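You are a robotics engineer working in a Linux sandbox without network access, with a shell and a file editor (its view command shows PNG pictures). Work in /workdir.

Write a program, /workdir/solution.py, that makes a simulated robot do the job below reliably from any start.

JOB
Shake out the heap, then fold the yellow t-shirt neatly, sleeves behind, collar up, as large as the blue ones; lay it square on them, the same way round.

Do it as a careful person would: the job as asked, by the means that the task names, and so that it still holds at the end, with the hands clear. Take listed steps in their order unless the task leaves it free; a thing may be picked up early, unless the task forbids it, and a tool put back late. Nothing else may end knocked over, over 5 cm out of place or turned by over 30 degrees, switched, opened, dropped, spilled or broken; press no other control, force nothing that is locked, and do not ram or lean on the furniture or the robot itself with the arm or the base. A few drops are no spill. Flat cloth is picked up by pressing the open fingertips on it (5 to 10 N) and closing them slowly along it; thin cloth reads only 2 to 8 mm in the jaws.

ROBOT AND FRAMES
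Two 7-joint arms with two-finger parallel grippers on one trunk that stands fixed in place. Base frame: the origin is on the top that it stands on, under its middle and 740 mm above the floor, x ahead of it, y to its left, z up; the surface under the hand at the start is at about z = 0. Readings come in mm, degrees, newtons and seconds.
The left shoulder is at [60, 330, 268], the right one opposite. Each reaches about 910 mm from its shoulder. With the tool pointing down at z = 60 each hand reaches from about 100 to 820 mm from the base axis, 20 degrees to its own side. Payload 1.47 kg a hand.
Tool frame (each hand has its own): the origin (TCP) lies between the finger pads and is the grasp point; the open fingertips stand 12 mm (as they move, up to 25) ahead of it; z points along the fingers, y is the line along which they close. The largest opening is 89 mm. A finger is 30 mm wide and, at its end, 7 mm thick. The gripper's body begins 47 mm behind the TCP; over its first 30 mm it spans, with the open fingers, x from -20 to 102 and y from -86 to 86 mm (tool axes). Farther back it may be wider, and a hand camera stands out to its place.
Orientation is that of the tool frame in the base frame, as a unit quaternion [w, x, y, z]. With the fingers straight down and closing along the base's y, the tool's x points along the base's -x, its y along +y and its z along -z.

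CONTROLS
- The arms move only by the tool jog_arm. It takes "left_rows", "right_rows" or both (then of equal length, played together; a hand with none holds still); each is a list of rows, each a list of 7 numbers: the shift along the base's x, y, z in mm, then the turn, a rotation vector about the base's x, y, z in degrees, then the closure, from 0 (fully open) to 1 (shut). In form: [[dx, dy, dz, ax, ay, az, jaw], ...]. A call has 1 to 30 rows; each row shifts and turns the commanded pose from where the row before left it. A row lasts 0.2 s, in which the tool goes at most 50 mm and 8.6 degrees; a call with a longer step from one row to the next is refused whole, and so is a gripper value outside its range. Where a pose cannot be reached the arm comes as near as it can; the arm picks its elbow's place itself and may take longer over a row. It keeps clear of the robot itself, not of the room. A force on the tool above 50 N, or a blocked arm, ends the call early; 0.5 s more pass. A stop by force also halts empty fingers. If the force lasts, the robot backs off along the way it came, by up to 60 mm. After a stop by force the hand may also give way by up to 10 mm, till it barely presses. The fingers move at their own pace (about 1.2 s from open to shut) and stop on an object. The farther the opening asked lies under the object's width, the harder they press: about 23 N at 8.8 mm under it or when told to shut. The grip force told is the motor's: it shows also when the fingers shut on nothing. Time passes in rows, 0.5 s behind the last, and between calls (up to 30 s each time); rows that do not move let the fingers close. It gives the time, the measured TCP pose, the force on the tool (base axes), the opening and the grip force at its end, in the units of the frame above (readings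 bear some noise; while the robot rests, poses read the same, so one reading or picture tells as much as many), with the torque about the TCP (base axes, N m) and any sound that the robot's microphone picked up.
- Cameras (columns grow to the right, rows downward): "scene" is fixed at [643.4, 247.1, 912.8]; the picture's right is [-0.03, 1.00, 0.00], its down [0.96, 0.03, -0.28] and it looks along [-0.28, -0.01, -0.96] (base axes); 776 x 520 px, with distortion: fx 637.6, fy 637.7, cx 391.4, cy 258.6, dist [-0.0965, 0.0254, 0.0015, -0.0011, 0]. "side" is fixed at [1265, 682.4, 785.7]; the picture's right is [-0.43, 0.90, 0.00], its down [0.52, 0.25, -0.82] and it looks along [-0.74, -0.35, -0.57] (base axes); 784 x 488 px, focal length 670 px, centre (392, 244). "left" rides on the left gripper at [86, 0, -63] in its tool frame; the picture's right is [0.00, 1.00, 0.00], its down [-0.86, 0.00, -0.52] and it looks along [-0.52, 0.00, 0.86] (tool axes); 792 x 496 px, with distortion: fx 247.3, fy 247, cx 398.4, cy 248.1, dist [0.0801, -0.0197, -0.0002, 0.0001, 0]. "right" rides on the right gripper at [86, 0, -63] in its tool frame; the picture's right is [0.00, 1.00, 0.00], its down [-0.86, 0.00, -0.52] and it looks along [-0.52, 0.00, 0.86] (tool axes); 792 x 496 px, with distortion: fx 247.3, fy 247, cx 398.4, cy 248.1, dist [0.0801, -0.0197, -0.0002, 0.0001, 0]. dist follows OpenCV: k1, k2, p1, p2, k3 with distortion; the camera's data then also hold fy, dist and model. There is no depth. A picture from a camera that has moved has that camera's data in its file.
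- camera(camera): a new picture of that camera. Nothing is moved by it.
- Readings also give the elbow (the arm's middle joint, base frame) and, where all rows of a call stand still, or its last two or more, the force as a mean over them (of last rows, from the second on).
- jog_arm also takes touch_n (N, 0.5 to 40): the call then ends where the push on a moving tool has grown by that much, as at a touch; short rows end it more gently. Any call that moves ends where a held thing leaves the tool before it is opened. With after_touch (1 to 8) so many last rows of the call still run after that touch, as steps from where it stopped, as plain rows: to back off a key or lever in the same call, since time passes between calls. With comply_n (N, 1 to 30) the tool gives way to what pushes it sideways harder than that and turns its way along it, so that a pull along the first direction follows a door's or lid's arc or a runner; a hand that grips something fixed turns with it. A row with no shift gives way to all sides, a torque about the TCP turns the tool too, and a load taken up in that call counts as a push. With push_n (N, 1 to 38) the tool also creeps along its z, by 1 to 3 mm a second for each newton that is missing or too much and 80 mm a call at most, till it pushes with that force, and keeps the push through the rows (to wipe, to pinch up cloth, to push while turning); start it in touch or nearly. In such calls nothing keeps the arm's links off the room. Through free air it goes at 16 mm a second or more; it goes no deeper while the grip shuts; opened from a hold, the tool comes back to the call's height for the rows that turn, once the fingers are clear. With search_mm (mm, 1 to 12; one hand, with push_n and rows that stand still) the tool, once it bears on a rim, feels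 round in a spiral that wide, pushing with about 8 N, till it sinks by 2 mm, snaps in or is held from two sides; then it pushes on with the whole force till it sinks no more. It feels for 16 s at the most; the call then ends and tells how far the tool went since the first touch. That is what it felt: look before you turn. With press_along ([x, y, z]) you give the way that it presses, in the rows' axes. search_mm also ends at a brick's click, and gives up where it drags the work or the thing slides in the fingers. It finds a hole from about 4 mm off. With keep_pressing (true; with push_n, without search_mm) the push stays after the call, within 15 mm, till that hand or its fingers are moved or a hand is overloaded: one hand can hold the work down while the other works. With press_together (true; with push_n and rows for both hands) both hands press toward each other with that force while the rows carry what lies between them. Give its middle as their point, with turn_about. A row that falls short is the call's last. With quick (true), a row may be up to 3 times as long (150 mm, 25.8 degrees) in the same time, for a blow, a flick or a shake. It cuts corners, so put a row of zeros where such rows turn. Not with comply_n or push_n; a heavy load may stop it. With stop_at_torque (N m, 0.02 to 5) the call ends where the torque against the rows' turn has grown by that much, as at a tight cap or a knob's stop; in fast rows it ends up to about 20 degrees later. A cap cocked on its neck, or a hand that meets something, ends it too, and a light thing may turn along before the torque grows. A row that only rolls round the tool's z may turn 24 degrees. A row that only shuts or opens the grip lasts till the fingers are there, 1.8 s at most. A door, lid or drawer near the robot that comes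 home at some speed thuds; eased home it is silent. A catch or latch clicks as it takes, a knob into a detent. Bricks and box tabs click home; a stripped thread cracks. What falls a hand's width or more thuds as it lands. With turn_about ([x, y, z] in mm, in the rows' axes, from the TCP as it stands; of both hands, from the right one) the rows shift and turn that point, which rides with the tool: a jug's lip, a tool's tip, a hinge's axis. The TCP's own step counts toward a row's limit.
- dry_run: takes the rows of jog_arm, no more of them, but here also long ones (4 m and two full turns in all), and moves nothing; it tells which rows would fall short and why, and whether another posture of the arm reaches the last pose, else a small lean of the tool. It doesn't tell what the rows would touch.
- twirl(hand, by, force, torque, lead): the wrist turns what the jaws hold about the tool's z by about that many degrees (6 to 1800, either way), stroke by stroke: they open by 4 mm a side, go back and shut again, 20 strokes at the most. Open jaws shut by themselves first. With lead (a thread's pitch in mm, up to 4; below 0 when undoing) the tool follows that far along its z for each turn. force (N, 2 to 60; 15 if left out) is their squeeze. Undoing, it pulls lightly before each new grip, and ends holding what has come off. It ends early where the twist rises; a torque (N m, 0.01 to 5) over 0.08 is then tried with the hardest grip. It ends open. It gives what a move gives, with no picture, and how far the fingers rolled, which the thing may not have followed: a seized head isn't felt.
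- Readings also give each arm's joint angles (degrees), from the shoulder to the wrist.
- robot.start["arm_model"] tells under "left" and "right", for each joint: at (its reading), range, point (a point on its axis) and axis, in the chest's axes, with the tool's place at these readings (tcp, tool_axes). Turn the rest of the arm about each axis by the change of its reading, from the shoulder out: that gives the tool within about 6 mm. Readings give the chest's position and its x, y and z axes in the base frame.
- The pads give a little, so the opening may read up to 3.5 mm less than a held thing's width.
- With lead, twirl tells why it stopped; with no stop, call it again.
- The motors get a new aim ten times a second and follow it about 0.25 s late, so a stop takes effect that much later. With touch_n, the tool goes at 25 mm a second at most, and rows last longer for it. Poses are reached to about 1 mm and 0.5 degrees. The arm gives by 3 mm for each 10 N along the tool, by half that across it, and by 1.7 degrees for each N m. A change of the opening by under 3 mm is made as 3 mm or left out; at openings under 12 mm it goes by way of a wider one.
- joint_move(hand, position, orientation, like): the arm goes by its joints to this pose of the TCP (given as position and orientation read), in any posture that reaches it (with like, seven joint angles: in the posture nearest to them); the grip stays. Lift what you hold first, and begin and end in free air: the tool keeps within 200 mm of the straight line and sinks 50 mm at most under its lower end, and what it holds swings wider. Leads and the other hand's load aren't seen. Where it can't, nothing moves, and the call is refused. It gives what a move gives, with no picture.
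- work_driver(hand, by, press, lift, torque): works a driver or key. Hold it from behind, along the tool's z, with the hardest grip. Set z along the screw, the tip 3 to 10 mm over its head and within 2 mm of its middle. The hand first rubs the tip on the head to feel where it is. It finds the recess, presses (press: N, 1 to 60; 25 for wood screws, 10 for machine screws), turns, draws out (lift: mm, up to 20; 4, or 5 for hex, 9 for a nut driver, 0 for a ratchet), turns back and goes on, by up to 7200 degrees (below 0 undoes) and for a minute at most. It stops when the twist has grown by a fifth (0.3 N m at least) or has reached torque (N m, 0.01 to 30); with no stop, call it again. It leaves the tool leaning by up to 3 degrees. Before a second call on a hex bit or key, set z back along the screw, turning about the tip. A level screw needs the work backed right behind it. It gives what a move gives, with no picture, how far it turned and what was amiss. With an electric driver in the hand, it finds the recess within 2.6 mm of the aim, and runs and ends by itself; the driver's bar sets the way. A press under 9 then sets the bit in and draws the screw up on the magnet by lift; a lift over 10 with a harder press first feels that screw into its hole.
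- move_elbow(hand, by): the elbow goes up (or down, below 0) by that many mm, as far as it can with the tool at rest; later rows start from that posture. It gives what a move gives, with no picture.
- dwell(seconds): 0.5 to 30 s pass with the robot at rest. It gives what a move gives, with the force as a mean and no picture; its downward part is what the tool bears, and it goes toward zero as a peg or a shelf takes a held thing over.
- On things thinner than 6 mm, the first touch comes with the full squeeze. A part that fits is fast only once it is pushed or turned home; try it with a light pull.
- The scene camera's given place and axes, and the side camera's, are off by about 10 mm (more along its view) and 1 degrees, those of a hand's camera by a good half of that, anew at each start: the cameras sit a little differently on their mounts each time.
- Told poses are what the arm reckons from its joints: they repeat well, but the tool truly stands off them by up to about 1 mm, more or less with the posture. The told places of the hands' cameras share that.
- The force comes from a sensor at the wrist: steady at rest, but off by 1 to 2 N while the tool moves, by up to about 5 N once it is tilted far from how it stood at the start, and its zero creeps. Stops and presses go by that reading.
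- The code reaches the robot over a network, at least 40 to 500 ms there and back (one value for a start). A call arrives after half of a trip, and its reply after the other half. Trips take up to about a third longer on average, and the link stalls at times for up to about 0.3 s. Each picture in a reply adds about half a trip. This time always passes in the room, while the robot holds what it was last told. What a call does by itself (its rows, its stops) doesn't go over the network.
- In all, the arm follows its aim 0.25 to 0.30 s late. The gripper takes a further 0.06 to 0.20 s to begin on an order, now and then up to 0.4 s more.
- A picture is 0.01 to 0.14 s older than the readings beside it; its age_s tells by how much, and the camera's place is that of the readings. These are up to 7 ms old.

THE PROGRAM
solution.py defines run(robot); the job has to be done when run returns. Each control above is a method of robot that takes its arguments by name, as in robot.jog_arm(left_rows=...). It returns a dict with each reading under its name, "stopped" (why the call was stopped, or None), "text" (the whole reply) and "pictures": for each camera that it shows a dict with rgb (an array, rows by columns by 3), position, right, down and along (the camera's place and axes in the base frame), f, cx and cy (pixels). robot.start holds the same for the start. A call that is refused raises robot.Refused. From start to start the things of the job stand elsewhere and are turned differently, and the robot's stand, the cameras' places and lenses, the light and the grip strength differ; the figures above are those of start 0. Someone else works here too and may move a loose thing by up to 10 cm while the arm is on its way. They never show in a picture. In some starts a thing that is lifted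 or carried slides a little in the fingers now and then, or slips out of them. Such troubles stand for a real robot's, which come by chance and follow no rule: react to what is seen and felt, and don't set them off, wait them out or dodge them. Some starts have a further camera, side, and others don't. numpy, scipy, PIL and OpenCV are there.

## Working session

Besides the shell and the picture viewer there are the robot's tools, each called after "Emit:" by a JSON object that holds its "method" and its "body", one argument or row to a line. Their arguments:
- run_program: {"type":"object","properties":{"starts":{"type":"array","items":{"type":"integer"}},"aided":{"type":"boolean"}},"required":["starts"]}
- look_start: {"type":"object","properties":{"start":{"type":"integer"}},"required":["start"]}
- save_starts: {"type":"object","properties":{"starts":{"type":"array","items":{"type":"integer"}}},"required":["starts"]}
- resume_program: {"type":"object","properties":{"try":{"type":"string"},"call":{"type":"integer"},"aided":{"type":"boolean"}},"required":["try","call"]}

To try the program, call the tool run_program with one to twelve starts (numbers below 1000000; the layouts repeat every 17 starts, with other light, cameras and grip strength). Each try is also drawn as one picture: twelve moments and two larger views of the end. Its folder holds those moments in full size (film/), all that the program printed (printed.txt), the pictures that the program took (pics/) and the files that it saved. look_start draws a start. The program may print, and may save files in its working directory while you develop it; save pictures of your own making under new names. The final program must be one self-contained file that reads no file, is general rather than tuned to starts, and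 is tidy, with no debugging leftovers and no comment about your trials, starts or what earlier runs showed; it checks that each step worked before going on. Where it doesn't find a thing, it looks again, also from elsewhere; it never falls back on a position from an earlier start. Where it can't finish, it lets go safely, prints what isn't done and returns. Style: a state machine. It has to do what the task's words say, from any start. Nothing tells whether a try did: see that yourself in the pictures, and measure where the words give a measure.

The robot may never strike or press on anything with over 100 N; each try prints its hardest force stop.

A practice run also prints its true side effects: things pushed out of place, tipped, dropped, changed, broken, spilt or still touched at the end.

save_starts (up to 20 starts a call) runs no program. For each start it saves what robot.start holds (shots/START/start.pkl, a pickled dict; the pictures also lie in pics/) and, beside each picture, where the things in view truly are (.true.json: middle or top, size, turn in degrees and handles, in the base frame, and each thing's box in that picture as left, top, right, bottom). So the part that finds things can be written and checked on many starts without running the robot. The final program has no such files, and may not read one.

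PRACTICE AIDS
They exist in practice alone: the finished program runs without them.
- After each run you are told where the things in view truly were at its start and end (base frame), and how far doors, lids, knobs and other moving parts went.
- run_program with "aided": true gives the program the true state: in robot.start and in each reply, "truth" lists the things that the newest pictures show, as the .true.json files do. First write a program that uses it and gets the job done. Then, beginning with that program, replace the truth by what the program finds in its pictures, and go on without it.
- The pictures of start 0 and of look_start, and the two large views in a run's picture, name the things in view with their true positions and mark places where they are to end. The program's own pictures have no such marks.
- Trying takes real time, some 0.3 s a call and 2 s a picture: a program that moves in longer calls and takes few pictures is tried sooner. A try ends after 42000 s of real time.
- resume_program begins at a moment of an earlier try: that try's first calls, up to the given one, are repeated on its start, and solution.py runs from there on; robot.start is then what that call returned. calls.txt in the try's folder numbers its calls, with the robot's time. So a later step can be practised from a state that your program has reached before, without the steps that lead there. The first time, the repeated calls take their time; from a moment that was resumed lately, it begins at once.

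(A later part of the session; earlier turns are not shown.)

```bash
cd /workdir && cat src/g_eyes.py src/h_holds.py src/i_job.py
```

```text
# ---------------------------------------------------------------- finding the things

PILE_HEIGHT = 41.0
ROUNDING = np.array([5.0, 11.0])    # its rounded edges make the pile look so much smaller than it is
COLLAR_CONTRAST = 0.06


def ring(centre, radius):
    """Points on a disc."""
    return at_height(centre, 0) + heading(137.5 * np.arange(60)) * radius * np.sqrt(np.linspace(0, 1, 60))[:, None]


class Eyes:
    """Finds the shirt and the pile, and looks again from elsewhere where they do not show in full."""

    def __init__(self, handler):
        self.handler, self.room = handler, handler.room
        self.first_sight = None     # the pile and its outline as they were found, and the postures that they were seen from

    def search(self, colour, least, name):
        """Look over the table, part by part, till a patch of this colour shows. Gives points on it."""
        room = self.room
        middle = (room.end - TABLE_LENGTH / 2) * room.axes[0] + (room.wall - TABLE_DEPTH / 2) * room.axes[1]
        views, looks = [self.handler.view(camera) for camera in ("scene", *HANDS)], 0
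        for _ in range(10):
            chart = Chart(middle, 840, views, room, 20, step=4)
            outline = chart.outline(colour, least)
            if outline:
                return outline.points
            cells, unseen = chart.cells[::12, ::12], chart.source[::12, ::12] < 0
            on_table = room.on_table(cells) > 20
            near = norm(cells[on_table][:, None] - cells[on_table]) < 280
            part = near[(near @ ((unseen[on_table] + 0.1) * 0.1 ** looks)).argmax()]
            looks = looks + part
            views = self.handler.survey(cells[on_table][part])[:2] + views[:7]
        raise Unfinished(f"{name} cannot be found")

    def hidden_rim(self, chart, outline):
        beyond = outline.rim - 12 * outline.inward
        return beyond[chart.hidden(beyond) & (self.handler.free(beyond, 500) > 0)]

    def shirt(self, points, height, views=None):
        """The shirt's outline and the views that show it. It is looked for at the points first, or in these views."""
        earlier = []
        for attempt in range(5):
            views = views or self.handler.survey(points)
            chart = Chart(points.mean(0), 540, views[:2] + earlier + views[2:], self.room, height)
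            outline = chart.outline(yellowness, 6000)
            if outline is None:
                points, views = self.search(yellowness, 5000, "the yellow shirt"), None
                continue
            hidden, astray = self.hidden_rim(chart, outline), norm(outline.centre - at_height(points.mean(0), 0)) > 140
            if attempt >= 2 or not (astray or len(hidden) > 4):
                return outline, views[:2] + earlier
            points = np.r_[outline.points[::len(outline.points) // 60], hidden[::len(hidden) // 25 + 1]]
            earlier, views = views[:2] + earlier, None
        raise Trouble("the yellow shirt does not show from near")

    def pile_chart(self, views, centre):
        return Chart(centre, 330, views, self.room, PILE_HEIGHT - 4, draped=False)

    def find_pile(self):
        """Measure the pile. The dark band of its neckline tells which way round it lies."""
        centre, sights = self.search(blueness, 12000, "the pile of blue shirts").mean(0), []
        for _ in range(6):
            views = self.handler.survey(ring(centre, 190))
            chart = self.pile_chart(views, centre)
            outline = chart.outline(blueness, 12000)
            if outline is None:
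                centre = self.search(blueness, 12000, "the pile of blue shirts").mean(0)
                continue
            box = outline.box(views[0].position, PILE_HEIGHT)
            facings = [box.facing(box.angle + turn) for turn in (0, 90, 180, 270)]
            contrasts = np.array([find_collar(views, pile, (0, pile.size[1] / 2), PILE_HEIGHT)[0] for pile in facings])
            doubt = (max(0.04 - np.diff(np.sort(contrasts))[-1], 0) * 100
                     + (chart.at(chart.source, outline.rim - 12 * outline.inward) != 0).mean() * 10
                     + max(0.92 - outline.area / box.size.prod(), 0) * 20 + norm(outline.centre - centre) / 150)
            sights.append((doubt, facings[contrasts.argmax()], outline, self.handler.stance))
            centre = outline.centre
            if doubt < 0.2 + 0.3 * len(sights):
                break
        if not sights:
            raise Trouble("the pile does not show from near")
        self.first_sight = min(sights, key=lambda sight: sight[0])[1:]
        self.room.pile = self.first_sight[0]

    def follow_pile(self):
        """Look at the pile again from where it was first seen; it has moved as its bare edges have. Gives the views."""
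        (first, outline, stance), pile = self.first_sight, self.room.pile
        views = self.handler.views_from(stance)
        chart = self.pile_chart(views[:1], pile.origin)
        blue = ndi.binary_opening(chart.merged(blueness) > 0) & chart.near_table
        covered = (chart.merged(yellowness) > 0) | (chart.source < 0)
        both = ndi.binary_fill_holes(ndi.binary_closing(blue | covered, iterations=3))
        bare = chart.cells[blue & ~ndi.binary_erosion(both) & ~ndi.binary_dilation(covered, iterations=3)][::4]
        if len(bare) > 10:
            fit = fit_pattern(outline, pile.local(bare), [first])
            self.room.pile = Box(pile.at(fit.local(first.origin)), pile.angle + first.angle - fit.angle, pile.size, pile.height)
        return views

    def aim(self, hand, point, outline, height):
        """How far the cloth lies off its outline round a point, as the hand sees it from just above."""
        chart = Chart(point, 85, [self.handler.view(hand)], self.room, height, step=1.5)
        near = (chart.source >= 0) & (np.abs(outline.inside(chart.cells)) < 32)
        cells, signs = chart.cells[near][::2], np.sign(chart.merged(yellowness)[near][::2])
        weights = np.exp(-(norm((cells - point)[:, :2]) / 60) ** 2)
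        line = np.arange(-18, 19, 1.5)
        shifts = np.stack(np.meshgrid(line, line, [0.0]), -1).reshape(-1, 3)
        wrong = np.clip(0.5 - signs * outline.inside(cells - shifts[:, None]) / 4, 0, 1) @ weights / (weights.sum() + 1)
        best = (wrong + norm(shifts) / 1500).argmin()
        if wrong[best] > 0.16:
            raise Trouble("the shirt has been moved")
        return shifts[best]


# ---------------------------------------------------------------- judging how the shirt lies

class Spread:
    """How well the shirt is spread out, by its outline. Its face is 1 with the back up, -1 with the front up
    and 0 where that cannot be told."""

    def __init__(self, outline, views, slack):
        self.frame, self.open, self.flat, self.face = None, False, False, 0
        if outline.area < 120000:
            return
        points = pattern()
        guesses = [Frame(outline.centre - 0.52 * LENGTH * heading(angle), angle) for angle in range(0, 360, 30)]
        self.frame = frame = fit_pattern(outline, points, guesses)
        depths, (out, up) = outline.inside(frame.at(points)), np.abs(points).T
        trunk = (out < 120) | ((up > 55) & (up < 245))
        self.open = np.percentile(np.abs(depths[trunk]), 85) < 25
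        seen = frame.local(outline.rim)
        self.flaws = [np.abs(depths[trunk]).max() / 20,
                      max(-seen[:, 1].min(), seen[:, 1].max() - LENGTH) / 18,
                      (SLEEVE_TIP[0] - min(seen[:, 0].max(), -seen[:, 0].min())) / 55,
                      -depths[up < 60].min() / 45,
                      (170000 - outline.area) / 18000]
        self.flat = max(self.flaws) < slack
        if self.open:
            self.contrast = find_collar(views, frame, (0, LENGTH), 5)[0]
            self.face = -1 if self.contrast > COLLAR_CONTRAST else 1


def side_profile(outline, frame, side):
    """Places up the shirt, and how far out its edge lies at each."""
    ups = np.arange(14, 432, 8.0)
    return ups, np.array([outline.extent(frame.at((0, up)), side * frame.side) for up in ups])


def packet_flaws(outline, views, packet, size, height):
    """What keeps the folded shirt from being neat; each is over 1 where it will not do."""
    contrast, shift = find_collar(views, packet, (0, packet.size[1] / 2), height, 30)
    return {"size": np.abs(packet.size - size).max() / 19,
            "sticking out": packet.outside(outline.rim).max() / 14,
            "corners": -outline.inside(packet.corners()).min() / 40,
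            "collar": max(COLLAR_CONTRAST / 2 / max(contrast, 1e-3), abs(shift[0]) / 27)}


# ---------------------------------------------------------------- choosing where to take up the crumpled shirt

PICK_OPENING, PICK_INSET = 42.0, 24.0
ANOTHER_PICK = 12.0     # the cost of having to take the shirt up once more

ANYWHERE = 0.1          # the worth of a hold at any part that is no corner


def landmarks(outline):
    """For each point of the rim, how likely a hem corner, a sleeve tip and a shoulder lies just inside it.
    A small network that was taught on simulated crumpled shirts passes what each point sees along the rim."""
    weights = iter(np.sinh(np.frombuffer(base64.b85decode("".join(WEIGHTS.split())), np.int8) / 24) / 20)

    def take(rows, columns=40):
        return np.fromiter(weights, float, rows * columns).reshape(rows, columns)

    def layer(values, columns=40):
        return values @ take(values.shape[1], columns) + take(1, columns)

    state = np.maximum(layer(outline.features()), 0)
    for stride in (1, 3, 9, 20, 2, 6):
        taps = [np.roll(state, -stride * step, 0) for step in range(-2, 3)] + [state.mean(0)]
        state = state + np.maximum(layer(sum(tap * gain for tap, gain in zip(taps, take(6)))), 0)
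    return dict(zip("HSA", 1 / (1 + np.exp(-layer(state, 3).T))))


def choices(handler, outline, spread):
    """Holds that are worth trying, the most promising first: worth, hold and grips."""
    room, middles = handler.room, outline.rim + PICK_INSET * outline.inward
    step = room.pile.outside(middles)
    usable = (handler.free(middles, 500) > 25) & ((step > 30) | (step < -25)) & (outline.inside(middles) > 8)
    usable &= np.minimum(*(handler.reach[hand].cost(middles) for hand in HANDS)) < 25

    def grip(held, outward):
        return Grip(at_height(held, room.ground(held) + 8), outward, PICK_OPENING, 30)

    peaks = []
    for part, chances in landmarks(outline).items():
        chances = (chances + norm(outline.rim - outline.centre) / 1e4) * usable * handler.rng.uniform(0.9, 1, len(chances))
        for _ in range(3):
            best = chances.argmax()
            if chances[best]:
                held = middles[best] + PICK_OPENING / 2 * outline.inward[best]
                peaks.append((part, min(chances[best], 1), grip(held, -outline.inward[best])))
            chances = chances * (norm(middles - middles[best]) > 70)
    found = [(ANYWHERE + (ONE_HAND.worth - ANYWHERE) * chance, ONE_HAND, [taken]) for _, chance, taken in peaks]
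    for (part, a, first), (partner, b, second) in itertools.combinations(peaks, 2):
        hold = HOLDS["".join(sorted(part + partner))]
        if 170 < norm(first.middle - second.middle) < hold.span + 40:
            found.append((hold.worth * a * b + 1.8 * ANYWHERE * (a + b - 2 * a * b), hold, [first, second]))
    if spread.open:
        corners = np.array([(HEM[0] - 20, PICK_OPENING + 4), (20 - HEM[0], PICK_OPENING + 4)])
        grips = [grip(held, -spread.frame.up) for held in spread.frame.at(corners)]
        if all(outline.inside(taken.middle) > 10 and handler.free(taken.middle) > 20 for taken in grips):
            found.append((1.05, HOLDS["HH"], grips))
    return sorted(found, key=lambda choice: -choice[0])


def liking(spots, spread, worth, hold, grips):
    """How good each spot is for laying the shirt out from this hold, by the side at which the left hand ends."""
    holding = np.minimum(spots.holding(hold.next_grips), 40)
    if hold is not HOLDS["HH"]:
        return lambda side: 0.7 * holding.min(0) + 0.1 * holding.max(0) + spots.astray / 50
    if not spread.face:
        sure = min(worth, 1)
        return lambda side: sure * spots.folding + (1 - sure) * holding.min(0)
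    # The same face comes up again if the left hand ends on the side that it took.
    needed = spread.face * np.sign(spread.frame.local(grips["left"].held)[0] - spread.frame.local(grips["right"].held)[0])
    # Where that side is hard, the shirt is first laid where the hands can swap corners.
    later = ANOTHER_PICK + spots.last_lay[-needed]
    return lambda side: np.minimum(spots.folding + 100 * (side != needed), later + holding[int(side > 0)])


# ---------------------------------------------------------------- the job

MOST_HANDLINGS, MOST_STEPS = 36, 130
ON_PILE = 14.0          # how far an edge of the folded shirt may end from the pile's


class State(Enum):
    FIND_PILE = "finding the pile of blue shirts"
    INSPECT = "seeing how the yellow shirt lies"
    SHAKE_OUT = "shaking the shirt out"
    FOLD_SIDE = "folding a side in"
    CHECK_SIDES = "checking the folded sides"
    FOLD_HALF = "folding the shirt in half"
    CHECK_PACKET = "checking the folded shirt"
    CARRY = "bringing the folded shirt onto the pile"
    DONE = "done"


# Where the job goes on after a trouble; a state that is not named here is tried again.
AFTER_TROUBLE = {State.SHAKE_OUT: State.INSPECT, State.FOLD_SIDE: State.CHECK_SIDES,
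                 State.FOLD_HALF: State.CHECK_SIDES, State.CARRY: State.CHECK_PACKET}


class Job:
    """The state machine. Each state's method gives the next state; each handling is followed by a look."""

    def __init__(self, robot):
        self.body = Body(robot)
        views = [View(picture) for camera, picture in robot.start["pictures"].items() if camera != "side"]
        self.room = find_room(views, [arm.base for arm in self.body.arms.values()])
        self.handler = Handler(self.body, self.room)
        self.eyes = Eyes(self.handler)
        self.handlings = 0
        self.size = self.planned_for = self.carrier = self.spots = None
        self.expected = self.outline = self.views = self.spread = None      # where the shirt should be; what was seen
        self.holds = []                                                     # the holds that it was shaken out by
        self.frame = self.folds = self.side = self.edges = self.refolds = None
        self.packet, self.drags = None, 0

    def run(self):
        state = State.FIND_PILE
        try:
            for _ in range(MOST_STEPS):
                print(state.value)
                if state is State.DONE:
                    return
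                try:
                    state = getattr(self, state.name.lower())()
                except NoWay as trouble:
                    print(f"  {trouble}")
                    state = State.INSPECT if state is State.SHAKE_OUT else self.start_over()
                except (Trouble, self.body.robot.Refused) as trouble:
                    print(f"  {trouble}")
                    self.handler.let_go_anywhere()
                    state = AFTER_TROUBLE.get(state, state)
            raise Unfinished("too many steps have failed")
        except Unfinished as reason:
            self.handler.let_go_anywhere()
            print(f"Not done: the yellow shirt does not lie folded on the pile. Stopped while {state.value}: {reason}.")

    # ---- what the states share

    def plan_ahead(self):
        """Work out the ways to the pile and the spots for folding, anew if the pile has moved."""
        if self.planned_for is None or norm(self.planned_for.corners() - self.room.pile.corners()).max() > 20:
            self.planned_for = self.room.pile
            self.carrier = Carrier(self.handler, self.size)
            self.spots = Spots(self.handler, self.carrier)

    def see(self, height, views=None):
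        self.outline, self.views = self.eyes.shirt(self.expected, height, views)
        self.expected = self.outline.points

    def take(self, grips, courses, height=None):
        """Go to the grips and pinch them. With the height of the shirt, make sure first that it has not moved."""
        if self.handlings >= MOST_HANDLINGS:
            raise Unfinished(f"the shirt has been handled {MOST_HANDLINGS} times")
        self.handler.approach(courses)
        if height:
            self.eyes.check_unmoved(courses, self.outline, height)
        self.handlings += 1
        self.handler.pinch(grips, courses)

    def move_cloth(self, grips, courses, height, speed):
        """Pinch, carry the cloth along the courses and let it go."""
        self.take(grips, courses, height)
        count = len(next(iter(courses.values())).positions)
        Rows(self.body, courses).along(courses, range(2, count - 2), speed).play()
        self.handler.check_hold(courses)
        self.handler.let_go(courses)

    def plan_fold(self, held, targets, outward, openings=FOLD_OPENING):
        lifts = [self.room.ground(points)[:, None] * UP for points in (held, targets)]
        jobs = [(Grip(point, outward, opening), target)
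                for point, target, opening in zip(held + lifts[0], targets + lifts[1], np.broadcast_to(openings, len(held)))]
        plan = self.handler.plan_any([option for _, option in self.handler.hands_for(jobs)], fold_keys)
        if plan is None:
            raise NoWay("the arms cannot make the fold where the shirt lies")
        return plan

    def plan_carry(self, packet):
        for cost, goal, options in self.carrier.moves(packet)[:6]:
            plan = cost < 55 and self.handler.plan_any(options, lambda *job: draw_keys(self.room, *job))
            if plan:
                return goal, plan
        raise NoWay("the arms cannot bring the folded shirt to the pile from there")

    def start_over(self):
        self.spread = Spread(self.outline, self.views, 0)
        return State.SHAKE_OUT

    # ---- the states

    def find_pile(self):
        self.expected = self.eyes.search(yellowness, 5000, "the yellow shirt")
        self.eyes.find_pile()
        self.size = self.room.pile.size + ROUNDING
        return State.INSPECT

    def inspect(self):
        self.see(4)
        if self.room.pile.outside(self.outline.rim).min() < 110 and self.holds:
            self.eyes.follow_pile()
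        self.plan_ahead()
        self.spread = Spread(self.outline, self.views, 1 + 0.04 * len(self.holds))
        if not (self.holds and self.spread.flat and self.spread.face > 0):
            return State.SHAKE_OUT
        self.frame, self.folds, self.refolds, self.drags = self.spread.frame, {}, 0, 0
        self.eyes.follow_pile()
        self.plan_ahead()
        try:
            self.rehearse()
        except NoWay:
            self.spots.shun(self.frame, 6)
            raise
        return self.next_fold()

    def rehearse(self):
        """Make sure that the rest of the job can be done where the flat shirt lies."""
        frame = self.frame
        if self.handler.free(frame.at(pattern({1: 125, -1: 125}))).min() < -5:
            raise NoWay("the shirt does not lie on the bare table")
        for side in (1, -1):
            self.plan_fold(*side_fold(frame, side, self.size[0] / 2), side * frame.side)
        self.plan_fold(*half_fold(frame, self.size[1]), frame.up)
        self.plan_carry(Box(frame.at([0, self.size[1] / 2]), frame.angle + 180, self.size))

    def shake_out(self):
        grips, hold, spot, courses = self.plan_shake()
        self.take(grips, courses)
        self.holds.append(hold)
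        self.expected = spot.at(ring(0 * UP, 0.6)[:, :2] * (max(hold.width, 480 * (hold.span > 0)), hold.hang) + (0, hold.hang / 2))
        Rows(self.body, courses).by(25 * UP, 130).along(courses, [2], 300).along(courses, [3, 4], 420).play()
        self.handler.check_hold(courses)
        if len(courses) == 2:
            self.handler.stretch(courses, 5)
        (Rows(self.body, courses).along(courses, [5], 240).along(courses, [5.45, 5, 5.45, 5], 600).rest(2)
         .along(courses, [6, 7], 350).along(courses, [8], 300).play())
        self.handler.let_go(courses)
        return State.INSPECT

    def plan_shake(self):
        """The grips, hold, spot and courses that promise to get the shirt flat soonest."""
        plans, found = [], []
        for worth, hold, grips in choices(self.handler, self.outline, self.spread):
            stale = 0 if self.spread.flat else sum(1 for _ in itertools.takewhile(lambda last: last is hold, self.holds[::-1]))
            for cost, jobs in self.handler.hands_for([(grip, None) for grip in grips]):
                found.append((0.4 * cost - 3 * ANOTHER_PICK * worth * 0.8 ** stale, worth, hold, jobs))
        found.sort(key=lambda way: way[0])
        for first in range(0, min(len(found), 24), 6):
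            for cost, worth, hold, jobs in found[first:first + 6]:
                grips = {hand: grip for hand, (grip, _) in jobs.items()}
                layings = self.spots.layings(grips, hold, liking(self.spots, self.spread, worth, hold, grips))
                least = min(self.spots.last_lay.values()) * (hold is HOLDS["HH"])
                plans += [(cost + 0.4 * (lay - least) + rank, grips, hold, spot, paths)
                          for rank, (lay, spot, paths) in enumerate(layings)]
            plans.sort(key=lambda plan: plan[0])
            for _, grips, hold, spot, paths in plans[:14]:
                courses = self.handler.plan(self.spots.lay_keys(grips, spot, paths))
                if courses:
                    return grips, hold, spot, courses
            del plans[:14]
        raise NoWay("the arms cannot take the shirt up")

    def next_fold(self):
        """Choose the next fold from the outline: a side that sticks out, else the one in half."""
        for side in [*self.folds, *(side for side in (1, -1) if side not in self.folds)]:
            ups, outs = side_profile(self.outline, self.frame, side)
            line = self.folds.get(side, self.size[0] - self.folds.get(-side, self.size[0] / 2))
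            edge = np.minimum(np.percentile(outs, 45), line + 20)
            if side in self.folds and np.sort(outs[3:-3])[2] < line - 32:
                return self.start_over()
            if (outs < edge + 16).all():
                self.folds[side] = edge
                continue
            self.refolds += side in self.folds
            if self.refolds > 3:
                return self.start_over()
            solid = ndi.minimum_filter1d(outs, 3)
            spots = [(solid - 0.5 * np.abs(ups - up) - 500 * (np.abs(ups - up) > 105)).argmax() for up in (HEM_GRIP, SLEEVE_GRIP)]
            spots = [spot for spot in spots if solid[spot] > edge + 14] or [outs.argmax()]
            self.side, self.edges, self.folds[side] = side, np.c_[solid[spots], ups[spots]], line
            return State.FOLD_SIDE
        right, left = self.folds[1], self.folds[-1]
        if abs(right + left - self.size[0]) > 21 or abs(right - left) > 46:
            return self.start_over()
        return State.FOLD_HALF

    def fold_side(self):
        held, targets = side_fold(self.frame, self.side, self.folds[self.side], self.edges)
        openings = self.edges[:, 0] - np.abs(self.frame.local(held)[:, 0]) - FOLD_MARGIN
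        self.move_cloth(*self.plan_fold(held, targets, self.side * self.frame.side, openings), 5, 170)
        self.expected = self.frame.at(pattern(self.folds))
        return State.CHECK_SIDES

    def check_sides(self):
        self.see(6)
        moved = Frame(self.outline.centre - 0.52 * LENGTH * self.frame.up, self.frame.angle)
        points = pattern(self.folds)
        self.frame = frame = fit_pattern(self.outline, points[points[:, 0] * self.side < 70], [self.frame, moved])
        ends = frame.at([(out, up) for out in (-54, 0, 54) for up in (0, NAPE[1] + abs(out) / 5)])
        if np.abs(self.outline.inside(ends)).max() > 30:
            return State.INSPECT
        return self.next_fold()

    def fold_half(self):
        frame = Frame(self.frame.at([(self.folds[1] - self.folds[-1]) / 2, 0]), self.frame.angle)
        hem = 200 - np.median([self.outline.extent(frame.at((out, 200)), -frame.up) for out in np.arange(-80, 81, 20)])
        frame = Frame(frame.at([0, hem]), frame.angle)
        shoulders = [200 + self.outline.extent(frame.at((out, 200)), frame.up) for out in (SHOULDER_GRIP, -SHOULDER_GRIP)]
        self.packet = Box(frame.at([0, self.size[1] / 2]), frame.angle + 180, self.size)
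        self.move_cloth(*self.plan_fold(*half_fold(frame, self.size[1], shoulders), frame.up), 8, 200)
        self.expected = ring(self.packet.origin, 190)
        return State.CHECK_PACKET

    def check_packet(self):
        views = self.eyes.follow_pile()
        self.plan_ahead()
        self.see(10, views if norm(self.packet.origin - self.room.pile.origin) < 90 else None)
        if self.outline.area > 1.45 * self.size.prod() and not self.drags:
            return State.CHECK_SIDES
        self.packet = self.outline.box().facing(self.packet.angle)
        height = self.room.ground(self.packet.origin) + PACKET_HEIGHT
        flaws = packet_flaws(self.outline, self.views, self.packet, self.size, height)
        if max(flaws.values()) > 1 + 0.01 * self.handlings or self.drags > 6:
            print(f"  the folded shirt is not neat: {max(flaws, key=flaws.get)}")
            return self.start_over()
        return State.DONE if self.carrier.misfit(self.packet) < ON_PILE + 1.5 * max(self.drags - 1, 0) else State.CARRY

    def carry(self):
        goal, plan = self.plan_carry(self.packet)
        self.drags += 1
        self.move_cloth(*plan, 10, 130)
        self.packet, self.expected = goal, ring(goal.origin, 190)
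        return State.CHECK_PACKET


def run(robot):
    Job(robot).run()
```

```bash
cd /workdir && cat dev/lab.py
```

```text
"""resume experiments: the next file in /workdir/q is run"""
import sys,os; sys.path.insert(0,'/workdir/dev')
import lib,traceback
from lib import *
from aid import Logged,chart_picture
class Wrap:
    def __init__(s,robot,n):
        s.r=robot; s.Refused=robot.Refused; s.start={**start(n),**{k:v for k,v in robot.start.items() if k!='pictures'}}
    def __getattr__(s,name): return getattr(s.r,name)
class Lab:
    def __init__(s,robot,n):
        s.robot=Logged(Wrap(robot,n)); s.robot.t=s.robot.start.get('time',0); s.body=Body(s.robot); s.room=Room(*ROOMS[n%17]); s.k=0
        s.room.pile=Box([-900,-900,0],0,(215,244),41)
        for h in HANDS: s.body.opening[h]=0.0 if s.body.width(h)<12 else WIDEST if s.body.width(h)>85 else s.body.width(h)
        s._h=None
    @property
    def handler(s):
        if s._h is None: s._h=Handler(s.body,s.room)
        return s._h
    def view(s,camera): return Handler.view(s,camera)
    def rows(s,hands=HANDS): return Rows(s.body,list(hands))
    def grip(s,tag=''):
        print('  GRIP',tag,*['%s w%.1f g%.0f z%.1f f%s'%(h[0],s.body.width(h),s.body.now[h+'_gripper_force'],s.body.pose(h)[0][2],np.array(s.body.now[h+'_force'])) for h in HANDS],flush=True)
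    def snap(s,tag,cameras=HANDS):
        out=[]
        for c in cameras:
            v=s.view(c); s.k+=1; cv2.imwrite(f'p{s.k:02d}_{tag}_{c}.jpg',v.rgb[...,::-1],[1,93]); out.append(v)
        return out
    def chart(s,tag,views,centre,half=330,height=4,marks=()):
        c=Chart(np.array(centre,float),half,views,s.room,height,step=max(half/220,.7)); s.k+=1
        im=chart_picture(c,None,marks); cv2.putText(im,tag,(4,16),0,.55,(255,255,255),2); cv2.imwrite(f'c{s.k:02d}_{tag}.jpg',im); return c
    def edge(s,hand,point,outward,view=None):
        """the true edge near a point, from the hand's picture"""
        view=view or s.view(hand); t=np.arange(-30,30,.5); across=np.cross(UP,outward)
        pts=at_height(point,3)+t[None,:,None]*outward+np.arange(-10,11,5)[:,None,None]*across
        y=cv2.remap(yellowness(view.rgb),view.project(pts),None,cv2.INTER_LINEAR)>0
        d=np.median(y.sum(1))*.5-30; print('  edge',hand,d); return at_height(point,0)+d*outward
    def frame_for(s,hand,outward,roll=0.,pitch=0.):
        """tool down, closing across an edge, nearest to the present yaw; roll lowers the outer finger"""
        now=bearing(s.body.pose(hand)[1][:,0]); yaw=now+wrap(2*(bearing(outward)+90-now))/2
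        return spin(np.radians(pitch)*tool_down(yaw)[:,1])@tool_down(yaw,roll,bearing(-outward))
def run(robot):
    for f in sorted(glob.glob('/workdir/q/*.py')):
        g=f.replace('/q/','/q/done/')
        try: os.rename(f,g)
        except OSError: continue
        print('EXPERIMENT',os.path.basename(f),time.strftime('%H:%M:%S'))
        env=dict(globals()); env['robot']=robot
        try: exec(open(g).read(),env)
        except Exception: traceback.print_exc(file=sys.stdout)
        print('END',time.strftime('%H:%M:%S')); return
F1=Frame([628,334,0],157.7)
def pinch(L,spec,close,force=7,rest=3,snap=True):
    """spec: hand -> dict(at, out, opening, margin, roll, along) ; close: openings of the closing rows"""
    hover={}
    for h,p in spec.items():
        out=p['out']; p['frame']=L.frame_for(h,np.cross(UP,out) if p.get('along') else out,p.get('roll',0),p.get('pitch',0))
        hover[h]=(at_height(p['at'],85),p['frame'])
    L.rows(spec).to(hover,240,{h:p['opening'] for h,p in spec.items()},2).play()
    near={}
    for h,p in spec.items():
        e=L.edge(h,p['at'],p['out']); mid=e+p['out']*(p['margin']-(15 if p.get('along') else p['opening']/2)); near[h]=(at_height(mid,p.get('z',4)+9),p['frame'])
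    L.rows(spec).to(near,120).play()
    r=L.rows(spec).rest(rest); n=len(close)
    for k,gap in enumerate(close):
        r.by({h:-p['out']*p['opening']/2*p.get('shift',.8)*(not p.get('along'))/n for h,p in spec.items()},opening=float(gap))
    r.play(push_n=force,press_along=[0,0,-1]); L.grip('shut')
    if snap: L.snap('shut',spec)
def pinch2(L,spec,close=(0,),force=7,rest=3,refine=True):
    """spec: hand -> dict(at, out, opening, depth, skew, roll, pitch)"""
    hover={}
    for h,p in spec.items():
        p['axis']=heading(bearing(p['out'])+p.get('skew',0)); p['frame']=L.frame_for(h,p['axis'],p.get('roll',0),p.get('pitch',0)); p.setdefault('opening',30)
        hover[h]=(at_height(p['at'],p.get('z',0)+70),p['frame'])
    L.rows(spec).to(hover,240,{h:p['opening'] for h,p in spec.items()},2).play()
    near={}
    for h,p in spec.items():
        p['edge']=L.edge(h,p['at'],p['out']) if refine else p['at']; mid=p['edge']-p['out']*p.get('depth',10)
        near[h]=(at_height(mid,p.get('z',0)+p.get('above',9)+15*abs(np.sin(np.radians(p.get('pitch',0))))+20*abs(np.sin(np.radians(p.get('roll',0))))),p['frame'])
    L.rows(spec).to(near,150).play()
    r=L.rows(spec).rest(rest); n=len(close)
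    for k,gap in enumerate(close):
        r.by({h:-p['axis']*(p['axis']@p['out'])*p['opening']/2*p.get('shift',.8)/n for h,p in spec.items()},opening=float(gap))
    r.play(push_n=force,press_along=[0,0,-1]); L.grip('shut')
def probe(L,spec,tag,**k):
    print('PROBE',tag,{h:{a:b for a,b in p.items() if a not in('at','out')} for h,p in spec.items()})
    pinch2(L,spec,**k); L.rows(spec).by(35*UP,180).play(); L.grip('up'); L.snap(tag,spec)
    L.rows(spec).by({h:-32*UP+p['out']*12 for h,p in spec.items()},180).by(0*UP,opening=30.).by(40*UP).play()

class X(Lab):
    """experiments with the real handler"""
    def __init__(s,robot,n,pile):
        super().__init__(robot,n); s.room.pile=Box([pile[0],pile[1],0],pile[2],(210,233),41.); s.eyes=Eyes(s.handler); s.outline=None
        s.cam='side' if 'side' in s.robot.start['pictures'] else 'scene'
    def see(s,tag,points,height=4,frame=None,half=330,lines=()):
        s.outline,s.views=s.eyes.shirt(points,height); c=Chart(s.outline.centre,half,s.views,s.room,height,step=half/330); s.k+=1
        im=chart_picture(c,s.outline); cv2.putText(im,tag,(4,16),0,.55,(255,255,255),2); cv2.imwrite(f'c{s.k:02d}_{tag}.jpg',im)
        pickle.dump((s.outline,s.views),open(f'see_{tag}.pkl','wb')); print('  SEE',tag,'area',s.outline.area,s.robot.yellow and {k:s.robot.yellow.get(k) for k in('size','top_z','lies_open','own_corners','neck')},flush=True)
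    def take(s,grips,courses,height=4):
        s.handler.approach(courses)
        for h,c in courses.items():
            if s.outline is not None:
                d=s.eyes.aim(h,grips[h].middle,s.outline,height); print('  AIM',h,d); c.positions=c.positions+d
        s.handler.pinch(grips,courses); s.grip('shut')
    def side(s,tag): s.snap(tag,[s.cam])
def describe(courses):
    for h,c in courses.items():
        print('  COURSE',h,'strain %.1f'%c.strain)
        for p,f in zip(c.positions,c.frames): print('      ',p.round(),'yaw %.0f lean %.0f toward %.0f'%(bearing(f[:,0]),np.degrees(np.arccos(-f[2,2])),bearing(f[:,2])))
def hh_lay(L,frame,spot,shake=False,tension=3.):
    h=L.handler; S=Spots.__new__(Spots); S.handler=h
    sides=dict(zip(HANDS,(1,-1) if frame.side[1]>0 else (-1,1)))
    grips={k:Grip(frame.at([sides[k]*158,0])+3*UP,-frame.up) for k in HANDS}
    shares=np.array([1,.7,.35,0]); paths={}
    for k in HANDS:
        o=(1 if (spot.side[1]>0)==(k=='left') else -1)*168; paths[k]=spot.at(np.c_[o+0*shares,25+shares*520])+(shares*450+12)[:,None]*UP
    c=h.plan(S.lay_keys(grips,spot,paths)); describe(c); L.take(grips,c)
    L.rows().by(25*UP,130).along(c,[2],300).along(c,[3,4],420).play(); L.grip('top')
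    h.stretch(c,5); L.grip('stretched'); L.side('hang')
    L.rows().along(c,[5],240).along(c,[6],300).play(); L.grip('mid'); L.side('mid')
    L.rows().along(c,[7,8],300).play(); L.grip('down'); L.side('down'); L.snap('down')
    h.let_go(c)
def fold(L,grips,targets,tag,keys=None,height=5,speed=170):
    h=L.handler; p=h.plan_any([o for _,o in h.hands_for(list(zip(grips,targets)))],keys or fold_keys); g,c=p; describe(c); L.take(g,c,height)
    n=len(next(iter(c.values())).positions)
    L.rows(c).along(c,range(2,5),speed).play(); L.side(tag+'_mid')
    L.rows(c).along(c,range(5,n-2),speed).play(); L.grip('over'); L.snap(tag+'_over',[*c,L.cam]); h.let_go(c)
def mirror(frame,grip,axis,line,z):
    p=frame.local(grip.held); p[axis]=2*line-p[axis]; return frame.at(p)+z*UP

def drop(frame,gap): return np.abs(frame[2,:2])@[15,gap/2+7]
def let_go2(L,c):
    gap=max(L.body.width(h) for h in c)+20; up={h:(sag(x.frames[-3],gap+6)-sag(x.frames[-3],0))*UP for h,x in c.items()}
    (L.rows(c).by({h:u+.5*UP for h,u in up.items()},opening=gap,least=2).to({h:(x.positions[-2]+up[h],x.frames[-2]) for h,x in c.items()},120)
      .to(poses(c,-1),250,WIDEST).play())
def hh_lay2(L,frame,spot):
    h=L.handler; sides=dict(zip(HANDS,(1,-1) if frame.side[1]>0 else (-1,1))); keys={}; hem=100-np.mean([L.outline.extent(frame.at([x,100]),-frame.up) for x in(-140,140)]); print('hem',hem)
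    grips={k:Grip(frame.at([sides[k]*L.outline.extent(frame.at([0,16]),sides[k]*frame.side),hem+4])+3*UP,sides[k]*frame.side) for k in HANDS}
    span=norm(grips['left'].held-grips['right'].held); mid=(grips['left'].held+grips['right'].held)/2; print('span',span)
    a0=bearing(grips['left'].held-grips['right'].held); ends={k:(1 if (spot.side[1]>0)==(k=='left') else -1) for k in HANDS}; turn=wrap(bearing(ends['left']*spot.side)-a0)
    top=spot.at([0,535])+462*UP
    for k,g in grips.items():
        s=1 if k=='left' else -1; yaw=g.yaws(h.bases[k])[0]; ks=g.keys(yaw,h.bases[k])
        for sh,he in((.1,.3),(.55,.8),(1,1)): ks.append(Key(at_height(mid+sh*(top-mid)+s*heading(a0+sh*turn)*(span/2-4+10*sh),he*462),yaw+sh*turn,85*he,40*he+35,40))
        out=ends[k]*spot.side
        for sh,w,roll,pitch in((.7,10,75,60),(.35,10,55,55),(.08,8,35,40)): ks.append(Key(spot.at([0,15+sh*520])+out*(span/2+w)+(sh*450+12)*UP,yaw+turn,roll,pitch,30))
        way=unit(out-.5*spot.up); end=spot.at([0,13])+out*(span/2)+10*UP
        ks+=[Key(p,yaw+turn,12,25,20,-22*way) for p in(end,end+30*way,end+30*way+HOVER*UP)]; keys[k]=ks
    c=h.plan(keys); describe(c); L.take(grips,c)
    L.rows().by(25*UP,130).along(c,[2],300).along(c,[3,4],420).rest(1).along(c,[5,6,7,8],300).play(); L.grip('down'); L.snap('down',[*HANDS,L.cam]); let_go2(L,c)
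def hh_lay3(L,frame,spot,alpha=40):
    h=L.handler; sides=dict(zip(HANDS,(1,-1) if frame.side[1]>0 else (-1,1))); keys={}; hem=100-np.mean([L.outline.extent(frame.at([x,100]),-frame.up) for x in(-140,140)])
    grips={k:Grip(frame.at([s*(L.outline.extent(frame.at([0,25]),s*frame.side)-1),hem+1])+3*UP,heading(frame.angle+180+s*alpha),12) for k,s in sides.items()}
    span=norm(grips['left'].held-grips['right'].held); mid=(grips['left'].held+grips['right'].held)/2; print('span',span)
    a0=bearing(grips['left'].held-grips['right'].held); ends={k:(1 if (spot.side[1]>0)==(k=='left') else -1) for k in HANDS}; turn=wrap(bearing(ends['left']*spot.side)-a0)
    top=spot.at([0,535])+462*UP
    for first in(0,1):
      for second in(0,1):
        for (k,g),pick in zip(grips.items(),(first,second)):
            s=1 if k=='left' else -1; yaw=g.yaws(h.bases[k])[-pick]; ks=g.keys(yaw,h.bases[k])
            twist=turn-wrap(2*(yaw-a0))*(ends[k]!=sides[k]); print(k,'yaw',yaw,'twist',twist)
            for sh,he in((.1,.3),(.55,.8),(1,1)): ks.append(Key(at_height(mid+sh*(top-mid)+s*heading(a0+sh*turn)*(span/2-4+10*sh),he*462),yaw+sh*(turn+twist)/2,85*he,40*he+35,40))
            out=ends[k]*spot.side
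            for sh,w,roll,pitch in((.7,10,75,60),(.35,10,55,55),(.08,8,35,40)): ks.append(Key(spot.at([0,15+sh*520])+out*(span/2+w)+(sh*450+12)*UP,yaw+twist+sh*(turn-twist)/2,roll,pitch,20+30*sh))
            way=heading(spot.angle+180+ends[k]*alpha); end=spot.at([0,15])+out*(span/2)+8*UP
            ks+=[Key(p,yaw+twist,22,25,15,-22*way) for p in(end,end+28*way,end+28*way+HOVER*UP)]; keys[k]=ks
        c=h.plan(keys)
        if c: break
      if c: break
    describe(c); L.take(grips,c); L.snap('shut',HANDS)
    L.rows().by(25*UP,130).along(c,[2],300).along(c,[3,4],420).rest(1).along(c,[5,6,7,8],300).play(); L.grip('down'); L.snap('down',[*HANDS,L.cam]); let_go2(L,c)
def fold2(L,grips,targets,tag,height=5,speed=200,snap=False):
    h=L.handler; g,c=next(filter(None,(h.plan_any([o for _,o in h.hands_for(list(zip(grips,targets)))],fold_keys) for _ in range(5)))); describe(c); L.take(g,c,height)
    n=len(next(iter(c.values())).positions)
    if snap: L.rows(c).along(c,range(2,5),speed).play(); L.snap(tag+'_mid',[*c,L.cam])
    L.rows(c).along(c,range(5 if snap else 2,n-2),speed).play(); L.grip('over'); L.snap(tag+'_over',[*c,L.cam][:3 if snap else 1]); let_go2(L,c)
def refit(L,F,folds,busy):
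    p=pattern(folds); p=p[(p[:,0]*busy<70)&(np.abs(p[:,0])<175)]; F=fit_pattern(L.outline,p,[F]); print('  FRAME',F.origin,round(F.angle,1),*[side_profile(L.outline,F,s)[1][::2] for s in(1,-1)],sep='\n   '); return F
def hang_keys(g,aim,yaw,base):
    goal,ahead,z=aim; turn=wrap(bearing(ahead)-bearing(g.outward)); ks=g.keys(yaw,base); top=goal-ahead*235+(z+225)*UP
    ks+=[Key(g.held+g.outward*70+35*UP,yaw,15,30,10),Key(g.held-g.outward*40+200*UP,yaw,25,30,15),Key(g.held-g.outward*80+290*UP,yaw,25,30,15),Key(top+40*UP,yaw+turn,25,30,10),Key(top,yaw+turn,20,25,8)]
    ks+=[Key(goal-ahead*d+(z+e)*UP,yaw+turn,12,20,6,-l*ahead) for d,e,l in((130,135,12),(50,55,22),(0,16,26),(-25,20,26),(-25,120,12))]
    return ks

def tip(outline,near,outward,radius=60):
    rim=outline.rim[norm(outline.rim-at_height(near,0))<radius]; out=rim@outward; w=np.maximum(out-out.max()+14,0); p=w@rim/w.sum()
    return p+outward*(out.max()-p@outward)
def fold_keys3(grip,aim,yaw,base):
    target,crease,pull=aim; way=target-grip.held; radius=max(norm(way[:2])/2,28); twist=wrap(2*(crease-yaw)); ahead=heading(2*crease-bearing(grip.outward))
    arc=[(s,grip.held+s*way+e*radius*UP+pull*min(s*5,1,(1-s)*8)) for s,e in((.12,.33),(.3,.68),(.5,.85),(.7,.66),(.88,.31),(1,0))]; beyond=target+28*ahead
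    keys=grip.keys(yaw,base)
    for (s,p),lean in zip(arc+[(1,beyond+3*UP),(1,beyond+HOVER*UP)],FOLD_LEANS):
        forced=easy_lean(p-base); keys.append(Key(p,yaw+s*twist,6+lean+forced+.15*p[2],28+forced,15,-lean*max(1-forced/25,0)*ahead))
    return keys
def best_plan(h,jobs,keys):
    for _ in range(5):
        p=h.plan_any([o for _,o in h.hands_for(jobs)],keys)
        if p: return p
def do(L,plan,tag,height,speed,stops=()):
    g,c=plan; describe(c); L.take(g,c,height); n=len(next(iter(c.values())).positions); k=2
    for stop in (*stops,n-2):
        L.rows(c).along(c,range(k,stop),speed).play(); k=stop; L.grip(tag); L.snap(f'{tag}{stop}',[*c,L.cam] if stop<n-2 else [L.cam])
    let_go2(L,c)
def half(L,F,alpha=45,over=25,depth=13,z=22,pull=4):
    hem=100-np.mean([L.outline.extent(F.at([x,100]),-F.up) for x in(-80,0,80)]); jobs=[]; top=200+np.mean([L.outline.extent(F.at([x,200]),F.up) for x in(-54,54)]); print('hem',hem,'top',top)
    for s in(1,-1):
        out=heading(F.angle-s*alpha); g=Grip(tip(L.outline,F.at([s*110,450]),out)+6*UP,out,depth); jobs.append((g,(mirror(F,g,1,(hem+top-over)/2,z),F.angle+90,s*pull*F.side)))
    do(L,best_plan(L.handler,jobs,fold_keys3),'half',8,240,[5])
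def track_keys(grip,track,yaw,base):
    places,angles=track; keys=grip.keys(yaw,base); end=places[-1]+22*heading(angles[-1])
    for p,a in zip([*places,end+3*UP,end+HOVER*UP],[*angles,angles[-1],angles[-1]]):
        forced=easy_lean(p-base); keys.append(Key(p,yaw+a-angles[0],14+forced,25+forced,10,-28*max(1-forced/25,0)*heading(a)))
    return keys
def tow(L,g,length,turn,z=16,tag='tow'):
    n=max(int(length/60),2); a=bearing(g.outward)+np.linspace(0,turn,n+1); p=at_height(g.held,z)+25*g.outward+np.r_[[0*UP],np.cumsum(length/n*heading((a[1:]+a[:-1])/2),0)]
    do(L,best_plan(L.handler,[(g,(p,a))],track_keys),tag,15,150)
def look_packet(L,tag,at,angle,height=15):
    L.see(tag,ring(at,190),height,half=220); b=L.outline.box().facing(angle); print('BOX',tag,b.origin,round(b.angle,1),b.size); L.side(tag); return b
def lift_keys(grip,aim,yaw,base):
    b,goal,z=aim; local=b.local(grip.held); hang=b.size[1]/2+local[1]; turn=wrap(goal.angle-b.angle); wide=local+[4*np.sign(local[0]),0]; keys=grip.keys(yaw,base)
    for f,t,back,up in((b,0,.2*hang,.35*hang),(b,0,.7*hang,.9*hang),(b,0,.9*hang,hang+z+25),(goal,turn,hang+25,hang+z+25),(goal,turn,hang+15,.92*hang+z),(goal,turn,.55*hang,.55*hang+z),(goal,turn,.15*hang,.18*hang+z+12)):
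        keys.append(Key(f.at(wide-[0,back])+up*UP,yaw+t,15+.15*up,28+.1*up,20))
    ahead=heading(bearing(grip.outward)+turn); end=goal.at(local)+(z+16)*UP
    return keys+[Key(p,yaw+turn,20,25,12,-24*ahead) for p in(end,end+26*ahead+3*UP,end+26*ahead+HOVER*UP)]
def corner_grip(L,b,corner,alpha=45,depth=14,z=8):
    out=unit(b.side*corner[0]*np.sin(np.radians(alpha))+b.up*corner[1]*np.cos(np.radians(alpha))); return Grip(tip(L.outline,b.at(np.array(corner)*b.size/2),out)+z*UP,out,depth)
def fold_keys4(grip,aim,yaw,base,H=68):
    target,crease,pull=aim; way=target-grip.held; twist=wrap(2*(crease-yaw)); ahead=heading(2*crease-bearing(grip.outward))
    arc=[(t,grip.held+s*way+e*H*UP+pull*min(s*5,1,(1-s)*8)) for s,e,t in((.08,.5,.05),(.22,.95,.22),(.5,1,.6),(.78,.85,.9),(.92,.4,1),(1,0,1))]; beyond=target+28*ahead
    keys=grip.keys(yaw,base)
    for (t,p),lean in zip(arc+[(1,beyond+3*UP),(1,beyond+HOVER*UP)],(0,8,18,22,24,24,24,12)):
        forced=easy_lean(p-base); keys.append(Key(p,yaw+t*twist,14+forced+.1*p[2],24+forced,15,-lean*max(1-forced/35,0)*ahead))
    return keys
```

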